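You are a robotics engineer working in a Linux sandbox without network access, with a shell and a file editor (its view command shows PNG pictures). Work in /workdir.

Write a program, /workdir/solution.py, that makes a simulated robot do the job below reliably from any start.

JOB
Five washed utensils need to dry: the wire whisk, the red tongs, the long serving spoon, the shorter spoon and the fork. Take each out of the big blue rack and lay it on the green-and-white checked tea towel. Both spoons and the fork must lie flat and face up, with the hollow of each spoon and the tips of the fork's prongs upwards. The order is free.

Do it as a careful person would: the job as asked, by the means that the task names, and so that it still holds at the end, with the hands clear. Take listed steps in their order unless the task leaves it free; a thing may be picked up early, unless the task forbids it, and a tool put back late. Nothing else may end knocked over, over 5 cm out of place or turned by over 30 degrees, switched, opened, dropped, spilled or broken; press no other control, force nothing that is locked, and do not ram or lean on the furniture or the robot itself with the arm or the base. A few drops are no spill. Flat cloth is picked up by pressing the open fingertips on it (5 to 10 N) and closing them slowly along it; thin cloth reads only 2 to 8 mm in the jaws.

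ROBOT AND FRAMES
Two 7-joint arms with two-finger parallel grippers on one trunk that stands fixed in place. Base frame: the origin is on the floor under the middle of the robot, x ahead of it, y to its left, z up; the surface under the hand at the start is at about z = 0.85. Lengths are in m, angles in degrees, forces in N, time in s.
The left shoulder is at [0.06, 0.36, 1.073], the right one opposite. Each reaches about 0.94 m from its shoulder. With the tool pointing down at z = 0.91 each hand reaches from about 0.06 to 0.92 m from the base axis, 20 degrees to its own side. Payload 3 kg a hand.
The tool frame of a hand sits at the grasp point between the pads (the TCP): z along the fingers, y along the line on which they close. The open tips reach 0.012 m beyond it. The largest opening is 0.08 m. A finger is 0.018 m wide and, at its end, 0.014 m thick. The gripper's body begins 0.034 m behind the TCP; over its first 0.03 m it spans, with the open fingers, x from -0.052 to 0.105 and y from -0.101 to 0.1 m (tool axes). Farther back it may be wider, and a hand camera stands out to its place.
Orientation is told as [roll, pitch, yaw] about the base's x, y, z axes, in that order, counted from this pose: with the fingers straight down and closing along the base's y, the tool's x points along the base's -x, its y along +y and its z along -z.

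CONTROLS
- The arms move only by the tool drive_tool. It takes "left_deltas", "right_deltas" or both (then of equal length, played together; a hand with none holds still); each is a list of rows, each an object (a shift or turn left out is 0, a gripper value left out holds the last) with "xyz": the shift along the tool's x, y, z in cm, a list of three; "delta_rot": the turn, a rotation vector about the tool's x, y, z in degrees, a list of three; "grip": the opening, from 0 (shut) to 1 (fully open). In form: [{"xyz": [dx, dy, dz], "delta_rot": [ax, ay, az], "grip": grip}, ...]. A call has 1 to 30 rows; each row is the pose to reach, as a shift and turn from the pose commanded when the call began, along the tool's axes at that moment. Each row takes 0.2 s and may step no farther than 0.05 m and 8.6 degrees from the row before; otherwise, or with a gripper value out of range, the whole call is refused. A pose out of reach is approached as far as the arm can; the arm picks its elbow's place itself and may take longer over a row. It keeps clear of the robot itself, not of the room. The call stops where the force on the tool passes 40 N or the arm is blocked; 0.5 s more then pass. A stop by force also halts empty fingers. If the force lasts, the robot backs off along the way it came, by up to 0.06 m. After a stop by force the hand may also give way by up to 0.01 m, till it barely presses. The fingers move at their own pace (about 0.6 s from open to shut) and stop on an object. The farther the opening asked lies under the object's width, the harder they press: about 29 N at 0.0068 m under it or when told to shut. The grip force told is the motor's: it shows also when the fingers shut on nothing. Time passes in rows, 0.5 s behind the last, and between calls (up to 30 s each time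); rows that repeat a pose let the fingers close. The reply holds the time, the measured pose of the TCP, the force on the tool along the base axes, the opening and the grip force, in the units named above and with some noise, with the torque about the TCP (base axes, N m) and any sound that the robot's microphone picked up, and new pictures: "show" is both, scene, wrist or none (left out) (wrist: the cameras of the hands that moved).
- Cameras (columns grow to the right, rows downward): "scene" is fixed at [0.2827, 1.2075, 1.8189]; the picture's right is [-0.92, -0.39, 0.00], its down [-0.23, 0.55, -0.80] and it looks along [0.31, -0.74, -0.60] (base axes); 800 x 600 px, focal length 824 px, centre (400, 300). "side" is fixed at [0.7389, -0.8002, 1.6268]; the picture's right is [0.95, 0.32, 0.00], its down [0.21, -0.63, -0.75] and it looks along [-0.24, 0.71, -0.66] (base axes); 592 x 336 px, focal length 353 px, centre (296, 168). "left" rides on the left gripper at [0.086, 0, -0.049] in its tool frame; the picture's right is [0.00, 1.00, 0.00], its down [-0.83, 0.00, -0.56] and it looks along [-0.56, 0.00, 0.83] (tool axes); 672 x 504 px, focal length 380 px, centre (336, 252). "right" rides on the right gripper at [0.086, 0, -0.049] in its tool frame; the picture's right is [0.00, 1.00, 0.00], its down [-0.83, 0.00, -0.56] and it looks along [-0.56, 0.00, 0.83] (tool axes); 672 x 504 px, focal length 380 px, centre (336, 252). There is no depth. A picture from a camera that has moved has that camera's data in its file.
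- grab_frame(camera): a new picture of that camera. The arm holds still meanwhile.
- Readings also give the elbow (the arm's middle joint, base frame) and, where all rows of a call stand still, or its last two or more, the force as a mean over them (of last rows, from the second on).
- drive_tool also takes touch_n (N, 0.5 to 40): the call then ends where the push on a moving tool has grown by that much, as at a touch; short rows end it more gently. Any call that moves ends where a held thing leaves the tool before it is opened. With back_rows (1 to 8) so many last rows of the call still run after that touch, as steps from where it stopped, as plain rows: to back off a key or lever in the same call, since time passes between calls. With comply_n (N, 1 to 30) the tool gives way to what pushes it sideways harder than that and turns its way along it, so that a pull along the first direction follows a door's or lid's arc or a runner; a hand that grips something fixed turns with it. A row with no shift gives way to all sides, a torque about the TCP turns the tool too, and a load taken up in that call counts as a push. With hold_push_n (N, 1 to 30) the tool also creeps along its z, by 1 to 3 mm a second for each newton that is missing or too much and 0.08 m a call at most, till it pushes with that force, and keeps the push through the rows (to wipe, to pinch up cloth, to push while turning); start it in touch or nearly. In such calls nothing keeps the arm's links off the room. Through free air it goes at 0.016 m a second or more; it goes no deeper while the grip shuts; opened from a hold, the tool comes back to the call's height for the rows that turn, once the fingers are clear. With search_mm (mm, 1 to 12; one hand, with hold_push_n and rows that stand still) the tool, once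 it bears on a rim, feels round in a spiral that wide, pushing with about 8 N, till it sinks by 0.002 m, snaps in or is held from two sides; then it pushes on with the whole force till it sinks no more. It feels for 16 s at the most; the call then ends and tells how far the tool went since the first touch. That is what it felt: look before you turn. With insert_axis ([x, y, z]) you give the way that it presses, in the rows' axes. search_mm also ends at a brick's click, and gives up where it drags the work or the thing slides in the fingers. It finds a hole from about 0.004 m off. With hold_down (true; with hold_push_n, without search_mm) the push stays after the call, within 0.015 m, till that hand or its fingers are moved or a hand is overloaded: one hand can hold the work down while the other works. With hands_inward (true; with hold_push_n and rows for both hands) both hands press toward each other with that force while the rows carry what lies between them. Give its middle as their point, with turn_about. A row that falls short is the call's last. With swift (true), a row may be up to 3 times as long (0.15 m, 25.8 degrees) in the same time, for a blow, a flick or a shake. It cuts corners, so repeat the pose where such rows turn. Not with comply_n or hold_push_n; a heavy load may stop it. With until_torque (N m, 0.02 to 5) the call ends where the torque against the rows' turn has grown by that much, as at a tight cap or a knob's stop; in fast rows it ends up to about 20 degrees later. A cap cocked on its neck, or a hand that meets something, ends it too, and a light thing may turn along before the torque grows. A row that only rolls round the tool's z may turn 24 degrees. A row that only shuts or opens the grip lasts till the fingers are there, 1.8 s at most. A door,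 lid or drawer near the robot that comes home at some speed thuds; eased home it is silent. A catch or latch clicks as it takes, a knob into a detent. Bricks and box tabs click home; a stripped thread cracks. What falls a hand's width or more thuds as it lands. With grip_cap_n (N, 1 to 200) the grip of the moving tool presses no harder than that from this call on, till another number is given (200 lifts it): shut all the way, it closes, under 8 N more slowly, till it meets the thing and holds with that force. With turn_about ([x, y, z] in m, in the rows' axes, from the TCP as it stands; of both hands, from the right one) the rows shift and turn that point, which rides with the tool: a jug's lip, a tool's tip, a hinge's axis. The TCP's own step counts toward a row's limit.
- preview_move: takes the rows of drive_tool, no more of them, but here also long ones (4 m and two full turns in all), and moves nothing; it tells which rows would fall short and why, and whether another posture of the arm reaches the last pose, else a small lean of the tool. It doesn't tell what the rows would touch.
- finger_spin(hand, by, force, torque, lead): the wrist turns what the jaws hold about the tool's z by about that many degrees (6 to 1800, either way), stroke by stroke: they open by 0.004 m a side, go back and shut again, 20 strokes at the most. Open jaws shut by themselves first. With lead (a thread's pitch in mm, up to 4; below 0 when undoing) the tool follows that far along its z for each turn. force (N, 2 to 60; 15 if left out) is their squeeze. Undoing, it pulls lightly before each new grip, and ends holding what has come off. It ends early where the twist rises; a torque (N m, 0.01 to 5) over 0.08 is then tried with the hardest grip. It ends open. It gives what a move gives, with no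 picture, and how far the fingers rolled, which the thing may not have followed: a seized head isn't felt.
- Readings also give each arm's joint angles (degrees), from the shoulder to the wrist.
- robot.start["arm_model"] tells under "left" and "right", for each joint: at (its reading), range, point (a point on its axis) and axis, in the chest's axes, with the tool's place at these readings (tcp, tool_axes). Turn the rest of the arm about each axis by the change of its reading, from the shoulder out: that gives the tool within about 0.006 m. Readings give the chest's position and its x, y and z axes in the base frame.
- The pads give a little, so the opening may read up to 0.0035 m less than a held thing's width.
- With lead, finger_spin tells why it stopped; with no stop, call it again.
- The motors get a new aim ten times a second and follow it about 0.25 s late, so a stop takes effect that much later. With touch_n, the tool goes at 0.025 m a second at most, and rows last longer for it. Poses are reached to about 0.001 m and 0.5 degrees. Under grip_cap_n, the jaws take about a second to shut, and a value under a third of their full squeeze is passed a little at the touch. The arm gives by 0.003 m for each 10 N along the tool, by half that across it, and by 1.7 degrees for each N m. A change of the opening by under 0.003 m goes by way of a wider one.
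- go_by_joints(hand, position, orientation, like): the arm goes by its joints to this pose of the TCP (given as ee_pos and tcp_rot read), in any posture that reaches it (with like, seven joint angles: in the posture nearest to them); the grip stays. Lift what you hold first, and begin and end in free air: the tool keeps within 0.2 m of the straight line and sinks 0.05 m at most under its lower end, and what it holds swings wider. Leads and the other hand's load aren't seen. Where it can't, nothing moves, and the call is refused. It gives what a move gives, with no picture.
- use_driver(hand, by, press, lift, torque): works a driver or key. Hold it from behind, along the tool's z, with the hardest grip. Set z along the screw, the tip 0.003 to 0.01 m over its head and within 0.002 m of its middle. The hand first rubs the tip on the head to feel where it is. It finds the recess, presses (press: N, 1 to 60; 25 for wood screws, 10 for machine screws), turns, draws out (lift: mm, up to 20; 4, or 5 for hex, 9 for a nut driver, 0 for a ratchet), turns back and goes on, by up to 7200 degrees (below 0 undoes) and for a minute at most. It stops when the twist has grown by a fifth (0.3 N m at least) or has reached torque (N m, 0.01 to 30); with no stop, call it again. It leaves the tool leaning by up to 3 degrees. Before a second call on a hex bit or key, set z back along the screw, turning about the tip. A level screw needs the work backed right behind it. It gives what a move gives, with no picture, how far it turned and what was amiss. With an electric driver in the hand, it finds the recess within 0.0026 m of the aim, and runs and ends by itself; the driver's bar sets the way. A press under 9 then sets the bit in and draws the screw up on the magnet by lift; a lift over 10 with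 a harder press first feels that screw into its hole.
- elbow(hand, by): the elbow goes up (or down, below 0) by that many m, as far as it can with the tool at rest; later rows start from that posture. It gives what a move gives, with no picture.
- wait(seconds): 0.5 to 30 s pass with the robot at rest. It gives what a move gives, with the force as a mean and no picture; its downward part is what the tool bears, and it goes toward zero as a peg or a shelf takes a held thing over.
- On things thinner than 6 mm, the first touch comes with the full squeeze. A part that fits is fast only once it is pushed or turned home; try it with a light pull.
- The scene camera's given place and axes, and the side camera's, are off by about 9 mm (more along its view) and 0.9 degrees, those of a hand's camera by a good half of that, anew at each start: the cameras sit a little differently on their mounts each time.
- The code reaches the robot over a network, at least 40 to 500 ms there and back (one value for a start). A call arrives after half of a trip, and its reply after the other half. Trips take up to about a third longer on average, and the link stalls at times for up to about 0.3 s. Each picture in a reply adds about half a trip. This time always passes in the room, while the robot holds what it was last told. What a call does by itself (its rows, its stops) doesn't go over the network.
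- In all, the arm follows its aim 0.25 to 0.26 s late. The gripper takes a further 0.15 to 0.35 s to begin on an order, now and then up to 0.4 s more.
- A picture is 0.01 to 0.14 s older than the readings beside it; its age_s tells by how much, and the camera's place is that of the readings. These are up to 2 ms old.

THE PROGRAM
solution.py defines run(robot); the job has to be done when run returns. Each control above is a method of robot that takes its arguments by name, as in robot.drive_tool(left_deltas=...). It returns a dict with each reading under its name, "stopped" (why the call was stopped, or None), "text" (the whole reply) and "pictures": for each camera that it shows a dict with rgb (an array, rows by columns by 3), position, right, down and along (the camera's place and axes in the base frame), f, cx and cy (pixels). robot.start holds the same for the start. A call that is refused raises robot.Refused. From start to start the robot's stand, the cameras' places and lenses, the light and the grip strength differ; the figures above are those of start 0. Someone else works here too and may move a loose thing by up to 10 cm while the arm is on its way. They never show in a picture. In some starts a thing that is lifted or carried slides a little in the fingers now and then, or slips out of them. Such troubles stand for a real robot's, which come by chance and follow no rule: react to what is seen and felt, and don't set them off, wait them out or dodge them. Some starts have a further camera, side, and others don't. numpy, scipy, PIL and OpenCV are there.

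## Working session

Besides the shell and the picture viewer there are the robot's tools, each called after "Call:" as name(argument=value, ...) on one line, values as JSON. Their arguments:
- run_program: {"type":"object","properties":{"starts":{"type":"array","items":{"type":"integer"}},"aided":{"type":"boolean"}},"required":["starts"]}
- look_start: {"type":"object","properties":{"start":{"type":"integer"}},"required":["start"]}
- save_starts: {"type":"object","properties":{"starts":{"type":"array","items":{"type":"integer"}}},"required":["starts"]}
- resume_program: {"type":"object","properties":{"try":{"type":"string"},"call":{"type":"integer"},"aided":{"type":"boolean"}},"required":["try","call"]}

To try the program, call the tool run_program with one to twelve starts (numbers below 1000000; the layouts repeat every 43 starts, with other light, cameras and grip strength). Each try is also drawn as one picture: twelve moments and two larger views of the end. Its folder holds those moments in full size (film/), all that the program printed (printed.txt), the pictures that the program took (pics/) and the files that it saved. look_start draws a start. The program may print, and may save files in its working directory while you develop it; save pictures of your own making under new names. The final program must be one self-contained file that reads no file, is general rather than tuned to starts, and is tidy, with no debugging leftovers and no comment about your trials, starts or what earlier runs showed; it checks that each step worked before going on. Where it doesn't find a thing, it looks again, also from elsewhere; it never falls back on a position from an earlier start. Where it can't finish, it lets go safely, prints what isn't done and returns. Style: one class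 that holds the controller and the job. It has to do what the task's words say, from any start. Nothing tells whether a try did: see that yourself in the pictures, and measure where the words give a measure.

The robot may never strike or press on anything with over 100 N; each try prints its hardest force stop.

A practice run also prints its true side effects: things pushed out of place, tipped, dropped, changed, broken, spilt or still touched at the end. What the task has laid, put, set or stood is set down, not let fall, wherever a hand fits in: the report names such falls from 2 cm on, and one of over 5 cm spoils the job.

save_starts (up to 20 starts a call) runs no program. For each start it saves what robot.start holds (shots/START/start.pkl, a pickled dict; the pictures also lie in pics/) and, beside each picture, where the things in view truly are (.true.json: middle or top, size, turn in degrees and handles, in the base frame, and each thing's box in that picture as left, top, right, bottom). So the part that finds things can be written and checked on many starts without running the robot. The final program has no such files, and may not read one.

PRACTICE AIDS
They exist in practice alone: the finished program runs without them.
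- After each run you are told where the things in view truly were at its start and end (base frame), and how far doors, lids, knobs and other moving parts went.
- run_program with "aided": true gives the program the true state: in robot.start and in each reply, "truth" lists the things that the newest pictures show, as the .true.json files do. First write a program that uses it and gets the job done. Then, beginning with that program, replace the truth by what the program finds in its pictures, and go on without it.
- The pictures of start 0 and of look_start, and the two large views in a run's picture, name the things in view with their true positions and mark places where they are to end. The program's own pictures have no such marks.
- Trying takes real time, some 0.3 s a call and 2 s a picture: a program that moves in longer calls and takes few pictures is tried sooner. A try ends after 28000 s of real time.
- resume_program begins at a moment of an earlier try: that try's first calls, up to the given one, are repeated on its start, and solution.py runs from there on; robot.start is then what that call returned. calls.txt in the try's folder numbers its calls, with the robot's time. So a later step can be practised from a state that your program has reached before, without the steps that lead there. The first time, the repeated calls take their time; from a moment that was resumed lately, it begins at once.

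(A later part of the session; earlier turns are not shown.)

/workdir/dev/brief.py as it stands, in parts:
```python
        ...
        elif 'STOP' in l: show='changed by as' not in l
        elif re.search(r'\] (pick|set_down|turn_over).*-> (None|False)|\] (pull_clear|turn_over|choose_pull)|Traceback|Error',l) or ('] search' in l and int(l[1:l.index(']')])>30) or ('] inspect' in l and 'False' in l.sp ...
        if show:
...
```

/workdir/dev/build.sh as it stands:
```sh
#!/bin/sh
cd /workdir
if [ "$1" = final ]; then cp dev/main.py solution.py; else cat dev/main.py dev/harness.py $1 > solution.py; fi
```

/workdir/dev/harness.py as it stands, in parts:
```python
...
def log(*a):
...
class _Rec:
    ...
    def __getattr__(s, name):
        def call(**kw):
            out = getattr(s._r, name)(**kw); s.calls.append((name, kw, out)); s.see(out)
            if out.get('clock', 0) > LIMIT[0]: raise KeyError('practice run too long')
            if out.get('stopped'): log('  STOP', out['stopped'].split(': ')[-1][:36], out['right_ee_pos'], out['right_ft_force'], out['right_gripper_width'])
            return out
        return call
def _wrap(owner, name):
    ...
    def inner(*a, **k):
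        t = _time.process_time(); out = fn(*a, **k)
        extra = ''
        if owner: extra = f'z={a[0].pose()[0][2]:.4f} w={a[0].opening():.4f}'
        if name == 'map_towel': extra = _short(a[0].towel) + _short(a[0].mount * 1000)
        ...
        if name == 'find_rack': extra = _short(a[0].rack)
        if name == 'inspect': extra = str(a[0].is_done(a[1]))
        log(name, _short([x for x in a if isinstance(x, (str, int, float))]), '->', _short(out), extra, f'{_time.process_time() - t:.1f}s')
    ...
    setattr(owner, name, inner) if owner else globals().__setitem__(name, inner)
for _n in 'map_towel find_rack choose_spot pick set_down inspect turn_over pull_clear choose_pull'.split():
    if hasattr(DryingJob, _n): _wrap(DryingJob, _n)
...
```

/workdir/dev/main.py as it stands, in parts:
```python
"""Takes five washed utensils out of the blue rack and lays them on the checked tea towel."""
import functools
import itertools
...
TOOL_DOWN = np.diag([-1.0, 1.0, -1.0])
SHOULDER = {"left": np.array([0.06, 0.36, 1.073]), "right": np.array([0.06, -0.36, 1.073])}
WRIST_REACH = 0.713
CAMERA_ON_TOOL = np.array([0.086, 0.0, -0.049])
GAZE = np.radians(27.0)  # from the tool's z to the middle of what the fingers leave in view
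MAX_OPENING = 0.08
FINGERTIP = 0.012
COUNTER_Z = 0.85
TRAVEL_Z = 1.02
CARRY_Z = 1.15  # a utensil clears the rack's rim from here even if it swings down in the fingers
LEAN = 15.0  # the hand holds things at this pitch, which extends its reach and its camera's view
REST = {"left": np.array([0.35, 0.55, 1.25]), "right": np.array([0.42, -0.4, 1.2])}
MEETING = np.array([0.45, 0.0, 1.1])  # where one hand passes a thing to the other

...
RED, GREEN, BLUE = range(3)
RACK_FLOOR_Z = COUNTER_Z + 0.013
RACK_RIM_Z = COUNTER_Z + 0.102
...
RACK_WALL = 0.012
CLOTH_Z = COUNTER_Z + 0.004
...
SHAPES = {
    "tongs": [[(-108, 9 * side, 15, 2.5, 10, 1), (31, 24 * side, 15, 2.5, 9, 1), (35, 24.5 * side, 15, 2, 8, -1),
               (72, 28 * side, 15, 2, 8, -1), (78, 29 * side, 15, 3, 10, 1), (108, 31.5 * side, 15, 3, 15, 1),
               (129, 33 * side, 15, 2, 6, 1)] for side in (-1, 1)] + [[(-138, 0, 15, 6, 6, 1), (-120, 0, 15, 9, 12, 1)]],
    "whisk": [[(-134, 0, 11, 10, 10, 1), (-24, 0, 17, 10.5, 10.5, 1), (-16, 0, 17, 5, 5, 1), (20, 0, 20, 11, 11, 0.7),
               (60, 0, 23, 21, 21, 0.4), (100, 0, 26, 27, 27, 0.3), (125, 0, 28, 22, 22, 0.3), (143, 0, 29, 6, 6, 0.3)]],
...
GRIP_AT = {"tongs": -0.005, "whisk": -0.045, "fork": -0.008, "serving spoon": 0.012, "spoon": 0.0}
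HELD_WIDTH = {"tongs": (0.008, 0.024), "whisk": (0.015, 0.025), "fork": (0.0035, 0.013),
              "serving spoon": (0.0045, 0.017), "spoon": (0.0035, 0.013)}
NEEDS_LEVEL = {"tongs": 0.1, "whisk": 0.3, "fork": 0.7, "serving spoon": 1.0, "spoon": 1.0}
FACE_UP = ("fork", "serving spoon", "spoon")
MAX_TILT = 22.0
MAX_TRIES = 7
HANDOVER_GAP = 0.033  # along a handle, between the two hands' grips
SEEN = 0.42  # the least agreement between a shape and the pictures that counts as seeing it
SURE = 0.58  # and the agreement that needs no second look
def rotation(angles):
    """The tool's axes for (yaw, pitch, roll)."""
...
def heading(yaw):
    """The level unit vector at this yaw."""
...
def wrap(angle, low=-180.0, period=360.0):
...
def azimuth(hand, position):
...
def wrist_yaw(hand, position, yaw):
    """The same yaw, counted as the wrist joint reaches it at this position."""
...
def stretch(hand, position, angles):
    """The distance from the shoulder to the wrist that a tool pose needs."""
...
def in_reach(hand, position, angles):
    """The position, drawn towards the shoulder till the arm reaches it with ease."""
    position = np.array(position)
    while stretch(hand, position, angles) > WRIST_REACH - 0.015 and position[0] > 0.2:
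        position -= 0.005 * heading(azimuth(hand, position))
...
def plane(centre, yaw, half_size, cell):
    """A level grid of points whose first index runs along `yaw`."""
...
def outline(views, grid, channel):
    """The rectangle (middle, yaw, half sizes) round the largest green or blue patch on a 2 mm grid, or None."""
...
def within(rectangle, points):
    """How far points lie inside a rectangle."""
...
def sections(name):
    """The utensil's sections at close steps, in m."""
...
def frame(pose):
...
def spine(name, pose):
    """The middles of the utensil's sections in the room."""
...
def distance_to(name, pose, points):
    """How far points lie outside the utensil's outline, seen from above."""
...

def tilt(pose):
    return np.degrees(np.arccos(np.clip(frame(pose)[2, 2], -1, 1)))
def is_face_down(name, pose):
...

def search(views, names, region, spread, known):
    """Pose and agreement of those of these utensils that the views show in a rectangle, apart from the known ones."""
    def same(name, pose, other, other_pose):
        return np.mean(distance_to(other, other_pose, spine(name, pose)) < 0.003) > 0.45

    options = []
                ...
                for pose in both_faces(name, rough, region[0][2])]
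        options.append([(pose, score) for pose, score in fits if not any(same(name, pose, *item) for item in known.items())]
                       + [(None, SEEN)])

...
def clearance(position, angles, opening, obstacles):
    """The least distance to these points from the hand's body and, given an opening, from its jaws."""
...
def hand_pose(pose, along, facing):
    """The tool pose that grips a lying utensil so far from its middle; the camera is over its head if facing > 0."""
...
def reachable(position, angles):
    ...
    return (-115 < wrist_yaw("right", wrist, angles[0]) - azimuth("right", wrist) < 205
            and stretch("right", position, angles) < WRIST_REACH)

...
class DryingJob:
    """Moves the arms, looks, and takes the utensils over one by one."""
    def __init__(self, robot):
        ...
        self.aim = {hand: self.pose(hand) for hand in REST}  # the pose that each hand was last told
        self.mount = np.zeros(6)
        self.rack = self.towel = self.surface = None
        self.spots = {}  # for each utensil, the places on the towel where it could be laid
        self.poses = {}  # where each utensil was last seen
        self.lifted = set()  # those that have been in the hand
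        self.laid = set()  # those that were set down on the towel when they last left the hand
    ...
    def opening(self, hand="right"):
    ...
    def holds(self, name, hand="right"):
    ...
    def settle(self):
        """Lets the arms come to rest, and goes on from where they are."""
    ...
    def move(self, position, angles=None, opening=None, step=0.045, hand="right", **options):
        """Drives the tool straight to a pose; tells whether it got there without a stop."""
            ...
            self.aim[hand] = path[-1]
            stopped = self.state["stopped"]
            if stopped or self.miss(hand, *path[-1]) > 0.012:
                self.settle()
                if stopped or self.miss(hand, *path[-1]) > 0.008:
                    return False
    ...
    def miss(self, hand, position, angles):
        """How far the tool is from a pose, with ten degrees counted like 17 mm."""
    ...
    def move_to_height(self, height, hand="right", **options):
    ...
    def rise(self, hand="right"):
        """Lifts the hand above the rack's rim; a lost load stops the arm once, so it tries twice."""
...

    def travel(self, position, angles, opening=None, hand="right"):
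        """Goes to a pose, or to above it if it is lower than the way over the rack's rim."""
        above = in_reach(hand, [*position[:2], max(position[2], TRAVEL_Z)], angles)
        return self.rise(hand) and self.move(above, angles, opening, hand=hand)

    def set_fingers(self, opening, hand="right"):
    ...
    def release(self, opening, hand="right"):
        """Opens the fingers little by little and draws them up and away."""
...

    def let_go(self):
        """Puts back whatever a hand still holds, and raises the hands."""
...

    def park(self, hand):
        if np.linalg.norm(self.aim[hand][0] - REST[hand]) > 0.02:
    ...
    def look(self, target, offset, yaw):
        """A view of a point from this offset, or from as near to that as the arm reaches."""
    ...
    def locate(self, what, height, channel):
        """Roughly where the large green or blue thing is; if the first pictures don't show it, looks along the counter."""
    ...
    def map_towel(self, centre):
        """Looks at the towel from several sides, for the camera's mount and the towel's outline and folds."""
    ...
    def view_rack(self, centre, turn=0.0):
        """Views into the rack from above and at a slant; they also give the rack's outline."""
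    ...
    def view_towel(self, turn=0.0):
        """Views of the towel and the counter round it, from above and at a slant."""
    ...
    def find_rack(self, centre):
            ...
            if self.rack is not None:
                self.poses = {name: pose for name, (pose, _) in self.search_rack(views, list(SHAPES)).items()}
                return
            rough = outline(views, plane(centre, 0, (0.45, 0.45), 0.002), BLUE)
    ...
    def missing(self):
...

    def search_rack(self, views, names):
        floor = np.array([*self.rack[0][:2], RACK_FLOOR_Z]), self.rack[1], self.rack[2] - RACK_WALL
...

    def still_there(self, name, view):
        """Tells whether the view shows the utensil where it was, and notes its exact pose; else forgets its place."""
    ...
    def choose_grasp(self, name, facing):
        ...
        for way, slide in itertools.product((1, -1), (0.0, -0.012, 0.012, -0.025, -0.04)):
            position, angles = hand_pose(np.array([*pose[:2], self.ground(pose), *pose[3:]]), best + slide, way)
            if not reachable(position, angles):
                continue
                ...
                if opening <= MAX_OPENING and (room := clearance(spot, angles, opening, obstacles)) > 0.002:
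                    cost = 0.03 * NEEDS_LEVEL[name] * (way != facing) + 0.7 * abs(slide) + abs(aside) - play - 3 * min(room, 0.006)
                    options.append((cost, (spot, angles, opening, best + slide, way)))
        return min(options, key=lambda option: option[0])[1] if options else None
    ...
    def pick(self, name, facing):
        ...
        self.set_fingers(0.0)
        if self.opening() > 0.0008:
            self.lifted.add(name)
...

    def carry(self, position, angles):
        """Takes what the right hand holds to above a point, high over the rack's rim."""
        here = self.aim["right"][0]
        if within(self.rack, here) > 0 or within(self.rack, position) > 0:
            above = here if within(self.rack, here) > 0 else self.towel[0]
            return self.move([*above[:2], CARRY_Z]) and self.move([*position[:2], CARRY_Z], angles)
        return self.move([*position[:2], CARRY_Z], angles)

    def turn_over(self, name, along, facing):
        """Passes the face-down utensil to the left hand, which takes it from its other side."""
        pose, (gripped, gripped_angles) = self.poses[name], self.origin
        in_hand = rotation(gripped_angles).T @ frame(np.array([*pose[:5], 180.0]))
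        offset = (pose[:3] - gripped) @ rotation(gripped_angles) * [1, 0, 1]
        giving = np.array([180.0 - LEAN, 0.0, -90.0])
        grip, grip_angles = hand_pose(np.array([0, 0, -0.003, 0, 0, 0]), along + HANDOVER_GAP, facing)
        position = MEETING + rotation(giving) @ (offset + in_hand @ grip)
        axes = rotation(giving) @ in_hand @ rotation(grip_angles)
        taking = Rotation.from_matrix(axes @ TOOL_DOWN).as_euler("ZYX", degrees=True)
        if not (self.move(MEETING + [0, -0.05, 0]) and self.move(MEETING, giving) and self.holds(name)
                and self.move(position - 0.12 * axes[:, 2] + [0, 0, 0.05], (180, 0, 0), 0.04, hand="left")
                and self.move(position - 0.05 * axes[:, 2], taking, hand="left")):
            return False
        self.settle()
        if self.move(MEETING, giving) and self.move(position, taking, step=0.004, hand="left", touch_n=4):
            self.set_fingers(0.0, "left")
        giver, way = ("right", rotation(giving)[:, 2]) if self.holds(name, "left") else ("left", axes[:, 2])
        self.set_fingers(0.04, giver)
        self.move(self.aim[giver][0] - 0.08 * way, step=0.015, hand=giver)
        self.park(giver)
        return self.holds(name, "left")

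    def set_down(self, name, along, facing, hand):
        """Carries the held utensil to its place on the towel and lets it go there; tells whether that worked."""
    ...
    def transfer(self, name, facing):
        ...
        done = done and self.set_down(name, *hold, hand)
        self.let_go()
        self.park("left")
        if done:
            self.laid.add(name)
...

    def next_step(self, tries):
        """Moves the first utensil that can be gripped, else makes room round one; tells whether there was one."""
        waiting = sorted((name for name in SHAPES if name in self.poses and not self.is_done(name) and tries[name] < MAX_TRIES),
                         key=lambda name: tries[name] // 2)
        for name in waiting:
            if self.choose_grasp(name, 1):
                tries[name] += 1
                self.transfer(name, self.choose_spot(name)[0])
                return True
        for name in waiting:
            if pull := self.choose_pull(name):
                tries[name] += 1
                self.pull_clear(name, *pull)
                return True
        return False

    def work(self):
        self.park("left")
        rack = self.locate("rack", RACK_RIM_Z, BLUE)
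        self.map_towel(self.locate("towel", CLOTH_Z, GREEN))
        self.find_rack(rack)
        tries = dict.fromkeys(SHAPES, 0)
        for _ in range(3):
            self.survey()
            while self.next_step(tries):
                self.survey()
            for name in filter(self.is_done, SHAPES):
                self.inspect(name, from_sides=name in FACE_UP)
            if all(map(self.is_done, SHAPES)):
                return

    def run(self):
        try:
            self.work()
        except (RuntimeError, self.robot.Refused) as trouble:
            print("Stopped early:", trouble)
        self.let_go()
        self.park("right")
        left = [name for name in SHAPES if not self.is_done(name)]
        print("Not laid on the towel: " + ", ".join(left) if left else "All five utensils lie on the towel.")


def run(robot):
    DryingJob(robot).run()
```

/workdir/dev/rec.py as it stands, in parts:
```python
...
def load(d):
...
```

```bash
cd /workdir; cp dev/main.py dev/main_v4.py
python3 - <<'E'
import re
s=open('dev/main.py').read()
def rep(a,b,n=1):
    global s
    assert s.count(a)==n,(s.count(a),a)
    s=s.replace(a,b)
rep('''WRIST_REACH = 0.713
''','''WRIST_REACH = (0.19, 0.713)  # nearest and farthest
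''')
rep('> WRIST_REACH - 0.015 and','> WRIST_REACH[1] - 0.015 and')
rep('and stretch("right", position, angles) < WRIST_REACH)','and WRIST_REACH[0] < stretch("right", position, angles) < WRIST_REACH[1])')
rep('MEETING = np.array([0.45, 0.0, 1.1])','MEETING = np.array([0.52, 0.0, 1.15])')
rep('MAX_TRIES = 7','MAX_TRIES = 10')
rep('''FINGERTIP = 0.012
''','''FINGERTIP = 0.012
EMPTY = 0.0008  # jaws that read less hold nothing
ON_EDGE = 0.0035  # and jaws that read less hold a handle that stands on its edge
''')
rep('''HELD_WIDTH = {"tongs": (0.008, 0.024), "whisk": (0.015, 0.025), "fork": (0.0035, 0.013),
              "serving spoon": (0.0045, 0.017), "spoon": (0.0035, 0.013)}''',
'''HELD_WIDTH = {"tongs": (0.008, 0.024), "whisk": (0.015, 0.025), "fork": (ON_EDGE, 0.013),
              "serving spoon": (ON_EDGE, 0.017), "spoon": (ON_EDGE, 0.013)}''')
# search
rep('''def search(views, names, region, spread, known):
    """Pose and agreement of those of these utensils that the views show in a rectangle, apart from the known ones."""
    def same(name, pose, other, other_pose):
        return np.mean(distance_to(other, other_pose, spine(name, pose)) < 0.003) > 0.45
''','''def search(views, names, region, spread, known, rack):
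    """Pose and agreement of those of these utensils that the views show in a rectangle, away from known places."""
    def same(name, pose, other, other_pose):
        return np.mean(distance_to(other, other_pose, spine(name, pose)) < 0.003) > 0.45

    def doubt(name, pose):
        """The shadow at the foot of the rack's wall looks rather like a handle."""
        return 0.12 * (np.abs(within(rack, spine(name, pose))).max() < 0.04)
''')
rep('''        options.append([(pose, score) for pose, score in fits if not any(same(name, pose, *item) for item in known.items())]
                       + [(None, SEEN)])''','''        options.append([(pose, score - doubt(name, pose)) for pose, score in fits
                        if not any(same(name, pose, *item) for item in known)] + [(None, SEEN)])''')
rep('''def tilt(pose):''','''def handle_at(name, pose, along):
    """The middle of the utensil's section so far from its middle."""
    return spine(name, pose)[np.argmin(np.abs(sections(name)[:, 0] - along))]


def tilt(pose):''')
rep('''        self.lifted = set()  # those''','''        self.false_leads = []  # (name, pose) where a closer look showed nothing
        self.lifted = set()  # those''')
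rep('''        self.mount = np.zeros(6)
        self.rack =''','''        self.stopped = None  # why the robot stopped the last move, if it did
        self.mount = np.zeros(6)
        self.rack =''')
rep('''            stopped = self.state["stopped"]
            if stopped or self.miss(hand, *path[-1]) > 0.012:
                self.settle()
                if stopped or self.miss''','''            self.stopped = self.state["stopped"]
            if self.stopped or self.miss(hand, *path[-1]) > 0.012:
                self.settle()
                if self.stopped or self.miss''')
rep('''    def travel(self, position, angles, opening=None, hand="right"):
        """Goes to a pose, or to above it if it is lower than the way over the rack's rim."""
        above = in_reach(hand, [*position[:2], max(position[2], TRAVEL_Z)], angles)
        return self.rise(hand) and self.move(above, angles, opening, hand=hand)
''','''    def relax(self, position, angles, hand):
        """Takes the hand to high above a point by the arm's joints, into a posture far from their limits."""
        position = in_reach(hand, [*position[:2], max(position[2], CARRY_Z + 0.05)], angles)
        self.move_to_height(position[2], hand)
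        out = azimuth(hand, position)
        posture = [out, -20, 0, 120, 0, 80, out - wrist_yaw(hand, position, angles[0])]
        with contextlib.suppress(self.robot.Refused):
            self.robot.go_by_joints(hand=hand, position=position.tolist(), like=[float(angle) for angle in posture],
                                    orientation=[float(wrap(angle)) for angle in angles[::-1]])
        self.settle()

    def travel(self, position, angles, opening=None, hand="right"):
        """Goes to a pose, or to above it if it is lower than the way over the rack's rim."""
        above = in_reach(hand, [*position[:2], max(position[2], TRAVEL_Z)], angles)
        if not self.rise(hand) and self.stopped:
            return False
        twisted = abs(self.state[hand + "_joint angles"][2]) > 120
        if not twisted and (self.move(above, angles, opening, hand=hand) or self.stopped):
            return not self.stopped
        self.relax(above, angles, hand)
        return self.move(above, angles, opening, hand=hand)
''')
rep('import functools','import contextlib\nimport functools')
a=s.index('    def let_go(self):'); b=s.index('    def park(')
s=s[:a]+'''    def let_go(self, name=None):
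        """Puts down whatever a hand still holds, where it came from or else on the towel, and raises the hands."""
        for hand in REST:
            if self.state[hand + "_grip_force"] > 3 and self.opening(hand) > EMPTY:
                position, angles = self.origin if hand == "right" else (self.towel[0], (self.towel[1] + 180, LEAN, 0))
                if self.aim[hand][0][2] > RACK_RIM_Z:
                    if hand == "right":
                        self.carry(position, angles)
                    self.travel(position, angles, hand=hand)
                if self.opening(hand) < ON_EDGE:  # leaning, it comes to lie on a face
                    leaning = max(((angles[0], 0, roll) for roll in (-18, 18)),
                                  key=lambda lean: clearance(position, lean, None, self.obstacles(name)))
                    self.move_to_height(max(self.aim[hand][0][2], TRAVEL_Z), hand, step=0.02)
                    self.move(self.aim[hand][0], leaning, hand=hand)
                self.move_to_height(COUNTER_Z, hand, step=0.003, touch_n=3)
                self.release(self.opening(hand) + 0.025, hand)
            self.rise(hand)

'''+s[b:]
a=s.index('    def search_rack('); b=s.index('    def still_there(')
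s=s[:a]+'''    def search_in(self, views, region, spread):
        return search(views, self.missing(), region, spread, [*self.poses.items(), *self.false_leads], self.rack)

    def search_rack(self, views):
        floor = np.array([*self.rack[0][:2], RACK_FLOOR_Z]), self.rack[1], self.rack[2] - RACK_WALL
        return self.search_in(views, floor, (0.008, 0.002, 0.001, 2, 0.5, 0))

    def search_counter(self, views):
        return self.search_in(views, (*self.towel[:2], self.towel[2] + 0.08), (0.008, 0.003, 0.004, 2, 2, 5))

    def confirm(self, found):
        """Notes where utensils were found, after a closer look at those that are doubtful or may have turned over."""
        for name, (pose, score) in found.items():
            self.poses[name] = pose
            if score < SURE or name in self.lifted or is_face_down(name, pose):
                self.inspect(name, from_sides=True)
            if name not in self.poses:
                self.false_leads.append((name, pose))

    def survey(self):
        """Finds the utensils whose place isn't known: in the rack, else on the counter, and then from elsewhere."""
        if self.missing():
            self.poses = {name: pose for name, pose in self.poses.items() if within(self.rack, pose[:3]) < 0}
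        for turn, in_rack in itertools.product((0.0, 90.0), (True, False)):
            if self.missing():
                self.confirm(self.search_rack(self.view_rack(self.rack[0], turn)) if in_rack
                             else self.search_counter(self.view_towel(turn)))

'''+s[b:]
rep('''                self.poses = {name: pose for name, (pose, _) in self.search_rack(views, list(SHAPES)).items()}
''','''                self.confirm(self.search_rack(views))
''')
rep('''            position, angles = hand_pose(np.array([*pose[:2], self.ground(pose), *pose[3:]]), best + slide, way)
''','''            base = max(self.ground(pose), handle_at(name, pose, best + slide)[2] - 0.021)  # it may lie across another
            position, angles = hand_pose(np.array([*pose[:2], base, *pose[3:]]), best + slide, way)
''')
rep('if self.opening() > 0.0008:','if self.opening() > EMPTY:')
a=s.index('    def carry('); b=s.index('    def set_down(')
s=s[:a]+'''    def carry(self, position, angles):
        """Takes what the right hand holds to above a point, high over the rack's rim."""
        here = self.aim["right"][0]
        if within(self.rack, here) > 0 and not self.move([*here[:2], CARRY_Z]) and self.stopped:
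            return False
        return self.travel([*position[:2], CARRY_Z], angles)

    def turn_over(self, name, along, facing):
        """Passes the face-down utensil to the left hand, which takes it from its other side."""
        pose, (gripped, gripped_angles) = self.poses[name], self.origin
        lying = np.array([*pose[:5], 180.0])
        grip, grip_angles = hand_pose(np.zeros(6), along + HANDOVER_GAP, facing)
        grip = handle_at(name, lying, along + HANDOVER_GAP) - gripped
        giving = np.array([LEAN, 0.0, 90.0])
        turn = rotation(giving) @ rotation(gripped_angles).T
        position = MEETING + turn @ (grip - grip @ heading(gripped_angles[0] + 90) * heading(gripped_angles[0] + 90))
        axes = turn @ frame(lying) @ rotation(grip_angles)
        taking = Rotation.from_matrix(axes @ TOOL_DOWN).as_euler("ZYX", degrees=True)
        if not (self.travel(MEETING, giving) and self.holds(name)
                and self.travel(position - 0.15 * axes[:, 2], taking, 0.04, "left")
                and self.move(position - 0.05 * axes[:, 2], taking, hand="left")):
            return False
        self.settle()
        if self.move(MEETING, giving) and self.move(position, taking, step=0.004, hand="left", touch_n=4):
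            self.set_fingers(0.0, "left")
        giver, way = ("right", rotation(giving)[:, 2]) if self.holds(name, "left") else ("left", axes[:, 2])
        self.set_fingers(0.04, giver)
        self.move(self.aim[giver][0] - 0.08 * way, step=0.015, hand=giver)
        self.park(giver)
        return self.holds(name, "left")

'''+s[b:]
s=s.replace("        grip, grip_angles = hand_pose(np.zeros(6), along + HANDOVER_GAP, facing)\n","        grip_angles = hand_pose(np.zeros(6), 0.0, facing)[1]\n")
rep('''        self.let_go()
        self.park("left")
        if done:''','''        self.let_go(name)
        self.park("left")
        if done:''')
a=s.index('    def next_step('); b=s.index('def run(robot)')
s=s[:a]+'''    def next_step(self, tries):
        """Moves the first utensil that can be gripped, else makes room round one; gives its name, if there is one."""
        waiting = sorted((name for name in SHAPES if name in self.poses and not self.is_done(name) and tries[name] < MAX_TRIES),
                         key=lambda name: tries[name] // 3)
        for name in waiting:
            if self.choose_grasp(name, 1):
                self.transfer(name, self.choose_spot(name)[0])
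                return name
        for name in waiting:
            if pull := self.choose_pull(name):
                self.pull_clear(name, *pull)
                return name
        return None

    def review(self):
        """Looks whether the towel and what was laid on it still lie as they should."""
        middle, yaw, _ = self.towel
        view = self.look(middle, np.array([0, 0, 0.46]), yaw + 180)
        seen = outline([view], plane(middle, 0, (0.33, 0.33), 0.002), GREEN)
        if seen is not None and np.linalg.norm(seen[0] - middle) > 0.025:
            self.map_towel(seen[0])
        for name in filter(self.is_done, SHAPES):
            self.inspect(name, from_sides=name in FACE_UP)

    def work(self):
        self.park("left")
        rack = self.locate("rack", RACK_RIM_Z, BLUE)
        self.map_towel(self.locate("towel", CLOTH_Z, GREEN))
        self.find_rack(rack)
        tries = dict.fromkeys(SHAPES, 0)
        for _ in range(4):
            self.survey()
            while name := self.next_step(tries):
                tries[name] += 1
                if name not in self.poses:
                    self.survey()
            self.review()
            if all(map(self.is_done, SHAPES)):
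                return

    def run(self):
        try:
            self.work()
        except Exception as trouble:  # whatever it is, the hands must still let go
            print("Stopped early:", trouble)
        self.let_go()
        self.park("right")
        left = [name for name in SHAPES if not self.is_done(name)]
        print("Not laid on the towel: " + ", ".join(left) if left else "All five utensils lie on the towel.")


'''+s[b:]
open('dev/main.py','w').write(s)
h=open('dev/harness.py').read()
h=h.replace("t = _time.process_time(); out = fn(*a, **k)","t = _time.process_time()\n        try: out = fn(*a, **k)\n        except Exception: log(_tb.format_exc()); raise")
h=h.replace("'map_towel find_rack choose_spot pick set_down inspect turn_over pull_clear choose_pull'","'map_towel find_rack choose_spot pick set_down inspect turn_over pull_clear choose_pull relax work'")
h=h.replace("raise KeyError('practice run too long')","raise KeyboardInterrupt('practice run too long')")
h=h.replace("            return out\n        return call","            if 'out of reach' in out.get('text', ''): log('  SHORT', out['text'].split('as far as the arm can: ')[1].split(chr(10))[0][:90].replace(' (1 is at the shoulder)', ''))\n            return out\n        return call")
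h=h.replace("extra = str(a[0].is_done(a[1]))","extra = 'LOST' if a[1] not in a[0].poses else 'done' if a[0].is_done(a[1]) else 'waiting'")
open('dev/harness.py','w').write(h)
b=open('dev/brief.py').read()
b=b.replace("(pull_clear|turn_over|choose_pull)|Traceback","(pull_clear|turn_over|relax)|SHORT|DROP|Traceback").replace("('] inspect' in l and 'False' in l.split('->')[1])","('] inspect' in l and 'LOST' in l)")
open('dev/brief.py','w').write(b)
E
python3 -m pyflakes dev/main.py 2>/dev/null; python3 -c "
import sys; sys.path.insert(0,'dev'); import main"; python3 - <<'E'
import sys,glob,pickle; sys.path.insert(0,'/workdir/dev')
from main import *
for d in ('008_start26','013_start1','013_start14','013_start3','013_start16'):
    try: C=pickle.load(open(f'/workdir/runs/{d}/rec.pkl','rb'))
    except Exception as e: print(d,e); continue
    P=[(round(stretch('right',np.array(o['right_ee_pos']),o['right_tcp_rot'][::-1]),3),o['right_joint angles'][3],o['right_ee_pos']) for n,k,o in C if 'right_ee_pos' in o]
    print(d,min(P),'max|j3|',max(abs(o['right_joint angles'][2]) for n,k,o in C if 'right_ee_pos' in o), sum('out of reach' in o.get('text','') for n,k,o in C))
for x,y in ((0.30,-0.48),(0.35,-0.43),(0.35,-0.33)):
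    print([round(stretch('right',np.array([x,y,0.879]),(yaw,15,0)),3) for yaw in (90,-90)])
E
```

```text
008_start26 (np.float64(0.191), 173.2, [0.2786, -0.4785, 1.043]) max|j3| 107.9 0
013_start1 (np.float64(0.253), 165.5, [0.3563, -0.4735, 0.8772]) max|j3| 50.4 0
013_start14 (np.float64(0.234), 169.3, [0.359, -0.4227, 0.8773]) max|j3| 142.2 1
013_start3 (np.float64(0.262), 163.5, [0.4086, -0.2714, 0.8771]) max|j3| 72.5 2
013_start16 (np.float64(0.218), 171.0, [0.3597, -0.4733, 0.8813]) max|j3| 53.9 1
[np.float64(0.161), np.float64(0.21)]
[np.float64(0.203), np.float64(0.228)]
[np.float64(0.214), np.float64(0.203)]
```

```bash
cd /workdir; python3 - <<'E'
import pickle,glob
for d in sorted(glob.glob('runs/013_*')):
    C=pickle.load(open(d+'/rec.pkl','rb'))
    for i,(n,k,o) in enumerate(C):
        if 'out of reach' in o.get('text',''): print(d[5:],i,o['right_ee_pos'],o['right_tcp_rot'],o['text'].split('as far as the arm can: ')[1].split('\n')[0][:110].replace(' (1 is at the shoulder)',''))
E
python3 - <<'E'
s=open('/workdir/dev/main.py').read()
def rep(a,b,n=1):
    global s
    assert s.count(a)==n,(s.count(a),a)
    s=s.replace(a,b)
rep('WRIST_REACH = (0.19, 0.713)  # nearest and farthest','WRIST_REACH = 0.713')
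rep('WRIST_REACH[1] - 0.015','WRIST_REACH - 0.015')
rep('WRIST_REACH[0] < stretch("right", position, angles) < WRIST_REACH[1]','stretch("right", position, angles) < WRIST_REACH')
rep('''                    cost = 0.03 * NEEDS_LEVEL[name] * (way != facing) + 0.7 * abs(slide) + abs(aside) - play - 3 * min(room, 0.006)
''','''                    cost = (0.03 * NEEDS_LEVEL[name] * (way != facing) + 0.7 * abs(slide) + abs(aside) - play
                            - 3 * min(room, 0.006) + 2 * max(0.2 - stretch("right", spot, angles), 0))
''')
rep('''        here = self.aim["right"][0]
        if within(self.rack, here) > 0 and not self.move([*here[:2], CARRY_Z]) and self.stopped:
            return False
''','''        here, turned = self.aim["right"]
        if not self.move(in_reach("right", [*here[:2], CARRY_Z], turned)) and self.stopped:
            return False
''')
rep('[2]) > 120','[2]) > 140')
open('/workdir/dev/main.py','w').write(s)
E
cat > dev/exp4.py <<'E'

# practice: turn the spoons and the fork face down on purpose by a handover, and let the program put that right
def _run(robot):
    global is_face_down
    LIMIT[0] = 1500
    job = DryingJob(robot); transfer = job.transfer; real = is_face_down; flips = set(FACE_UP); turn_over = job.turn_over
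    def flipping(name, facing):
        global is_face_down
        if name in flips:
            is_face_down = lambda n, p: n == name
        transfer(name, facing)
        is_face_down = real
    def turning(name, along, facing):
        global handle_at
        if name not in flips: return turn_over(name, along, facing)
        flips.discard(name); log('DROP (flip)', name)
        pose = job.poses[name]; handle = handle_at(name, pose, along + HANDOVER_GAP); keep = handle_at
        handle_at = lambda *a: handle
        out = turn_over(name, along, facing); handle_at = keep
        return out
    job.transfer = flipping; job.turn_over = turning
    job.run()
E
dev/build.sh dev/exp4.py
```

```text
013_start10 225 [0.3012, 0.2389, 1.0288] [33.8, 32.7, -173.7] row 6 (row 6: the arm would meet the other arm; short by 0.026 m and 7.0 degrees)
013_start12 233 [0.455, 0.3349, 1.0236] [2.0, 31.6, 160.3] row 6 (row 6: the arm is stretched; short by 0.004 m and 3.0 degrees)
013_start12 240 [0.35, 0.3295, 1.0284] [12.4, 38.9, -173.4] row 4 (row 4: the arm would meet the other arm; short by 0.023 m and 3.0 degrees)
013_start13 199 [0.3037, 0.2095, 1.0249] [35.9, 32.9, -173.5] row 6 (row 6: the arm would meet the other arm; short by 0.017 m and 5.0 degrees)
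013_start14 230 [0.3177, 0.2486, 1.0307] [33.3, 32.7, -174.7] row 6 (row 6: the arm would meet the other arm; short by 0.023 m and 7.0 degrees)
013_start15 207 [0.3557, 0.332, 1.0297] [11.0, 37.8, -173.3] row 4 (row 4: the arm would meet the other arm; short by 0.035 m and 5.0 degrees)
013_start15 220 [0.4566, 0.3372, 1.0296] [0.0, 30.6, 158.3] row 7 (row 7: the arm is stretched; short by 0.009 m and 6.0 degrees)
013_start16 220 [0.3048, 0.2022, 1.0242] [36.2, 33.3, -172.7] row 6 (row 6: the arm would meet the other arm; short by 0.017 m and 4.0 degrees)
013_start3 196 [0.3448, 0.331, 1.0278] [12.1, 38.6, -174.1] row 4 (row 4: the arm would meet the other arm; short by 0.023 m and 3.0 degrees)
013_start3 209 [0.4577, 0.3321, 1.0285] [1.0, 30.8, 158.5] row 7 (row 7: the arm is stretched; short by 0.009 m and 7.0 degrees)
```

```bash
cd /workdir; python3 - <<'E'
s=open('/workdir/dev/main.py').read()
def rep(a,b,n=1):
    global s
    assert s.count(a)==n,(s.count(a),a)
    s=s.replace(a,b)
rep('''        twisted = abs(self.state[hand + "_joint angles"][2]) > 140
        if not twisted and (self.move(above, angles, opening, hand=hand) or self.stopped):
            return not self.stopped
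        self.relax(above, angles, hand)
        return self.move(above, angles, opening, hand=hand)
''','''        arrived = not self.twisted[hand] and self.move(above, angles, opening, hand=hand)
        if self.twisted[hand]:
            self.relax(above, angles, hand)
            arrived = self.move(above, angles, opening, hand=hand)
        return arrived
''')
rep('''                if self.stopped or self.miss(hand, *path[-1]) > 0.008:
                    return False
        return True
''','''                if self.stopped or self.miss(hand, *path[-1]) > 0.008:
                    self.twisted[hand] |= not self.stopped and self.is_at_limit(hand)
                    return False
        return True

    def is_at_limit(self, hand):
        """Whether a joint of the shoulder or the wrist is at its end."""
        ends = np.delete(self.robot.start["arm_model"][hand]["range"], ELBOW, axis=0)
        return np.abs(ends.T - np.delete(self.state[hand + "_joint angles"], ELBOW)).min() < 3
''')
rep('''        self.mount = np.zeros(6)
        self.rack =''','''        self.twisted = dict.fromkeys(REST, False)  # whether an arm's posture has kept it from a pose
        self.mount = np.zeros(6)
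        self.rack =''')
rep('''orientation=[float(wrap(angle)) for angle in angles[::-1]])
''','''orientation=[float(wrap(angle)) for angle in angles[::-1]])
        self.twisted[hand] = False
''')
rep('WRIST_REACH = 0.713\n','ELBOW = 3  # its place among an arm\'s joints\nWRIST_REACH = 0.713\n')
open('/workdir/dev/main.py','w').write(s)
E
dev/build.sh dev/exp4.py; python3 -c "import solution"
```

```text
(no output)
```

Call:
run_program(starts=[18,19], aided=true)

```text
start 18: the program ran to its end; ended at 1379 s after 625 calls; force stops 0; side effects: dessert spoon tipped; dessert spoon was dropped, not set down; picture: runs/015_start18/film.png
truly, at the start (base frame, m): whisk middle [0.68, -0.28, 0.89], turned -90.0 degrees; checked tea towel middle [0.524, 0.2, 0.858]; tongs middle [0.625, -0.275, 0.878], turned -90.0 degrees; serving spoon middle [0.54, -0.28, 0.874], turned -90.0 degrees; spoon middle [0.47, -0.28, 0.872], turned -90.0 degrees; fork middle [0.4, -0.28, 0.874], turned -90.0 degrees; blue cup rack middle [0.54, -0.3, 0.901], turned -90.0 degrees; saucer middle [0.875, -0.426, 0.879], turned -89.0 degrees; saucer middle [0.875, -0.425, 0.872], turned -78.0 degrees; saucer middle [0.875, -0.425, 0.866], turned -93.0 degrees; saucer middle [0.875, -0.425, 0.86], turned -75.0 degrees; right bench drawer middle [0.468, -0.283, 0.713], slid to 0.0 (shut 0.0, open 0.4); spray bottle trigger middle [1.02, -0.333, 1.075], turned to -0.0 degrees (shut 0.0, open 20.0)
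truly, at the end (base frame, m): whisk middle [0.501, 0.358, 0.878], turned 7.0 degrees; checked tea towel middle [0.524, 0.2, 0.855]; tongs middle [0.516, 0.226, 0.868], turned 8.0 degrees; serving spoon middle [0.532, 0.115, 0.862], turned 6.0 degrees; spoon middle [0.572, 0.032, 0.863], turned 15.0 degrees; fork middle [0.511, 0.049, 0.861], turned -171.0 degrees; blue cup rack middle [0.535, -0.307, 0.901], turned -90.0 degrees
truly, parts that move: right bench drawer slides from 0 (shut) to 400 (open) mm: 0 at the start, 0 to 0 on the way, 0 at the end; spray bottle trigger turns from 0 (shut) to 20 (open) degrees: -0 at the start, -0 to -0 on the way, -0 at the end; middle bench drawer slides from 0 (shut) to 400 (open) mm: 0 at the start, 0 to 0 on the way, 0 at the end; left bench drawer slides from 0 (shut) to 400 (open) mm: 0 at the start, 0 to 0 on the way, 0 at the end
Not laid on the towel: spoon

start 19: the program ran to its end; ended at 838 s after 385 calls; force stops 0; side effects: serving spoon tipped; picture: runs/015_start19/film.png
truly, at the start (base frame, m): whisk middle [0.63, -0.48, 0.89], turned -90.0 degrees; checked tea towel middle [0.474, 0.0, 0.858]; tongs middle [0.575, -0.475, 0.878], turned -90.0 degrees; serving spoon middle [0.49, -0.48, 0.874], turned -90.0 degrees; spoon middle [0.42, -0.48, 0.872], turned -90.0 degrees; fork middle [0.35, -0.48, 0.874], turned -90.0 degrees; blue cup rack middle [0.49, -0.5, 0.901], turned -90.0 degrees; tumbler middle [0.79, 0.05, 0.896], turned -90.0 degrees; mug middle [0.83, 0.202, 0.897], turned -90.0 degrees; espresso cup middle [0.78, -0.1, 0.878], turned -110.0 degrees; milk pan middle [0.63, 0.44, 0.899], turned 90.0 degrees; right bench drawer middle [0.418, -0.483,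 0.713], slid to 0.0 (shut 0.0, open 0.4)
truly, at the end (base frame, m): whisk middle [0.451, 0.168, 0.878], turned 6.0 degrees; checked tea towel middle [0.473, 0.004, 0.855]; tongs middle [0.474, -0.039, 0.868], turned -22.0 degrees; serving spoon middle [0.475, 0.128, 0.862], turned -175.0 degrees; spoon middle [0.466, -0.081, 0.875], turned -43.0 degrees; fork middle [0.453, -0.151, 0.854], turned 178.0 degrees; blue cup rack middle [0.49, -0.5, 0.901], turned -90.0 degrees; tea-stained mug middle [0.562, 0.56, 0.897], turned 85.0 degrees
truly, parts that move: right bench drawer slides from 0 (shut) to 400 (open) mm: 0 at the start, 0 to 0 on the way, 0 at the end; middle bench drawer slides from 0 (shut) to 400 (open) mm: 0 at the start, 0 to 0 on the way, 0 at the end; spray bottle trigger turns from 0 (shut) to 20 (open) degrees: -0 at the start, -0 to -0 on the way, -0 at the end; left bench drawer slides from 0 (shut) to 400 (open) mm: 0 at the start, 0 to 0 on the way, 0 at the end
Not laid on the towel: fork, serving spoon, spoon
```

```bash
cd /workdir; for s in 18 19; do echo == $s; grep -E "DROP|SHORT|Traceback|Error|\] (pick|set_down|turn_over|pull_clear|search|relax|inspect)|END" runs/015_start$s/log.txt | sed -E 's/ +/ /g; s/\|.*//; s/[0-9.]+s$//; s/z=[0-9.]+ //; s/-> None (LOST|done|waiting)/\1/; s/serving spoon/SV/g' | cut -c1-80 | awk 'NR>7' | tr '\n' ';' | cut -c1-3600; echo; done
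```

```text
== 18
[99] pick (fork -1) -> (-0.041 -1) w=0.0083 ;[104] DROP (flip) fork;[105] SHORT row 7 (row 7: the arm is stretched; short by 0.005 m and 5.0 degrees;[106] turn_over (fork -0.041 -1) -> False w=0.0083 ;[123] search fork:0.75 SV:0.84 spoon:0.77 ;[132] inspect (fork) waiting ;[145] pick (fork -1) -> (-0.008 -1) w=0.0069 ;[160] set_down (fork -0.008 -1 right) -> True w=0.0189 ;[163] inspect (fork) done ;[175] pick (SV 1) -> (-0.021 1) w=0.0111 ;[179] DROP (flip) SV;[180] SHORT row 7 (row 7: the arm is stretched; short by 0.005 m and 5.0 degrees;[181] turn_over (SV -0.021 1) -> False w=0.0117 ;[197] search SV:0.85 spoon:0.79 ;[206] inspect (SV) waiting ;[218] pick (SV 1) -> (0.012 1) w=0.0086 ;[232] set_down (SV 0.012 1 right) -> True w=0.0216 ;[235] inspect (SV) done ;[246] pick (spoon -1) -> None w=0.0000 ;[253] search spoon:0.81 ;[265] pick (spoon -1) -> None w=0.0000 ;[271] search spoon:0.81 ;[281] inspect (spoon) waiting ;[293] pick (spoon -1) -> (-0.033 1) w=0.0091 ;[302] search spoon:0.92 ;[311] inspect (spoon) waiting ;[324] pick (spoon -1) -> (-0.033 -1) w=0.0086 ;[328] DROP (flip) spoon;[329] SHORT row 7 (row 7: the arm is stretched; short by 0.005 m and 6.0 degrees;[330] turn_over (spoon -0.033 -1) -> False w=0.0085 ;[349] search spoon:0.48 ;[350] SHORT row 12 (row 12: joint 1, 2 at its end; short by 0.013 m and 4.0 deg;[354] relax (right) -> None w=0.0798 ;[358] SHORT row 26 (row 26: joint 2, 4 at its end; short by 0.005 m and 7.0 deg;[362] relax (right) -> None w=0.0798 ;[363] SHORT row 4 (row 4: joint 2, 4 at its end; short by 0.029 m and 0.0 degre;[369] relax (right) -> None w=0.0798 ;[372] inspect (spoon) LOST ;[378] search spoon:0.64 ;[388] inspect (spoon) waiting ;[394] inspect (tongs) done ;[397] inspect (whisk) done ;[407] inspect (fork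) LOST ;[416] inspect (SV) done ;[422] search fork:0.46 ;[423] SHORT row 12 (row 12: joint 2, 4 at its end; short by 0.024 m and 7.0 deg;[427] relax (right) -> None w=0.0798 ;[428] SHORT row 2 (row 2: joint 2, 4 at its end; short by 0.027 m and 0.0 degre;[434] relax (right) -> None w=0.0798 ;[438] SHORT row 18 (row 18: joint 2, 4 at its end; short by 0.01 m and 8.0 degr;[442] relax (right) -> None w=0.0798 ;[443] SHORT row 4 (row 4: joint 2, 4 at its end; short by 0.024 m and 0.0 degre;[446] inspect (fork) LOST ;[449] relax (right) -> None w=0.0798 ;[455] search ;[461] search ;[467] search ;[477] pick (spoon -1) -> None w=0.0026 ;[492] search fork:0.48 spoon:0.45 ;[501] inspect (fork) LOST ;[510] inspect (spoon) LOST ;[516] search fork:0.62 spoon:0.72 ;[526] inspect (fork) done ;[535] inspect (spoon) waiting ;[542] inspect (tongs) done ;[545] inspect (whisk) done ;[555] inspect (fork) done ;[564] inspect (SV) done ;[566] SHORT row 1 (row 1: the arm is stretched; short by 0.007 m and 7.0 degrees;[572] inspect (tongs) done ;[575] inspect (whisk) done ;[585] inspect (fork) done ;[594] inspect (SV) done ;[596] SHORT row 1 (row 1: the arm is stretched; short by 0.007 m and 7.0 degrees;[602] inspect (tongs) done ;[605] inspect (whisk) done ;[615] inspect (fork) done ;[624] inspect (SV) done ;[625] END clock 1379.1 cpu 99 {'tongs': 0, 'whisk': 3, 'fork': 104, 'SV': 2, 'sp;

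== 19
[99] pick (fork -1) -> (-0.041 -1) w=0.0088 ;[104] DROP (flip) fork;[115] turn_over (fork -0.041 -1) -> True w=0.0796 ;[126] set_down (fork -0.008 -1 left) -> True w=0.0796 ;[130] inspect (fork) done ;[143] pick (SV -1) -> (-0.021 -1) w=0.0120 ;[148] DROP (flip) SV;[159] turn_over (SV -0.021 -1) -> True w=0.0798 ;[170] set_down (SV 0.012 -1 left) -> True w=0.0798 ;[174] inspect (SV) done ;[187] pick (spoon -1) -> (-0.033 -1) w=0.0095 ;[192] DROP (flip) spoon;[203] turn_over (spoon -0.033 -1) -> True w=0.0797 ;[204] SHORT row 12 (row 12: joint 1 at its end; short by 0.006 m and 6.0 degree;[206] SHORT row 1 (row 1: joint 1 at its end; short by 0.024 m and 0.0 degrees);[208] relax (left) -> None w=0.0797 ;[209] SHORT row 1 (row 1: joint 1 at its end; short by 0.007 m and 6.0 degrees);[210] set_down (spoon 0 -1 left) -> False w=0.0797 ;[211] SHORT row 1 (row 1: joint 1 at its end; short by 0.038 m and 0.0 degrees);[213] relax (left) -> None w=0.0797 ;[214] SHORT row 1 (row 1: joint 1 at its end; short by 0.005 m and 6.0 degrees);[223] SHORT row 3 (row 3: joint 1 at its end; short by 0.006 m and 0.0 degrees);[226] relax (left) -> None w=0.0797 ;[233] search spoon:0.47 ;[243] inspect (spoon) LOST ;[250] search spoon:0.68 ;[260] inspect (spoon) waiting ;[266] inspect (tongs) LOST ;[269] inspect (whisk) done ;[279] inspect (fork) waiting ;[288] inspect (SV) waiting ;[294] search ;[300] search tongs:1.01 ;[309] inspect (tongs) done ;[323] pick (SV 1) -> None w=0.0000 ;[329] search SV:0.57 ;[339] inspect (SV) LOST ;[346] search SV:0.66 ;[355] inspect (SV) waiting ;[361] inspect (tongs) done ;[364] inspect (whisk) done ;[370] inspect (tongs) done ;[373] inspect (whisk) done ;[379] inspect (tongs) done ;[382] inspect (whisk) done ;[383] END clock 838.3 cpu 59 {'tongs': 1, 'whisk':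 5, 'fork': 175, 'SV': 179, 's;
```

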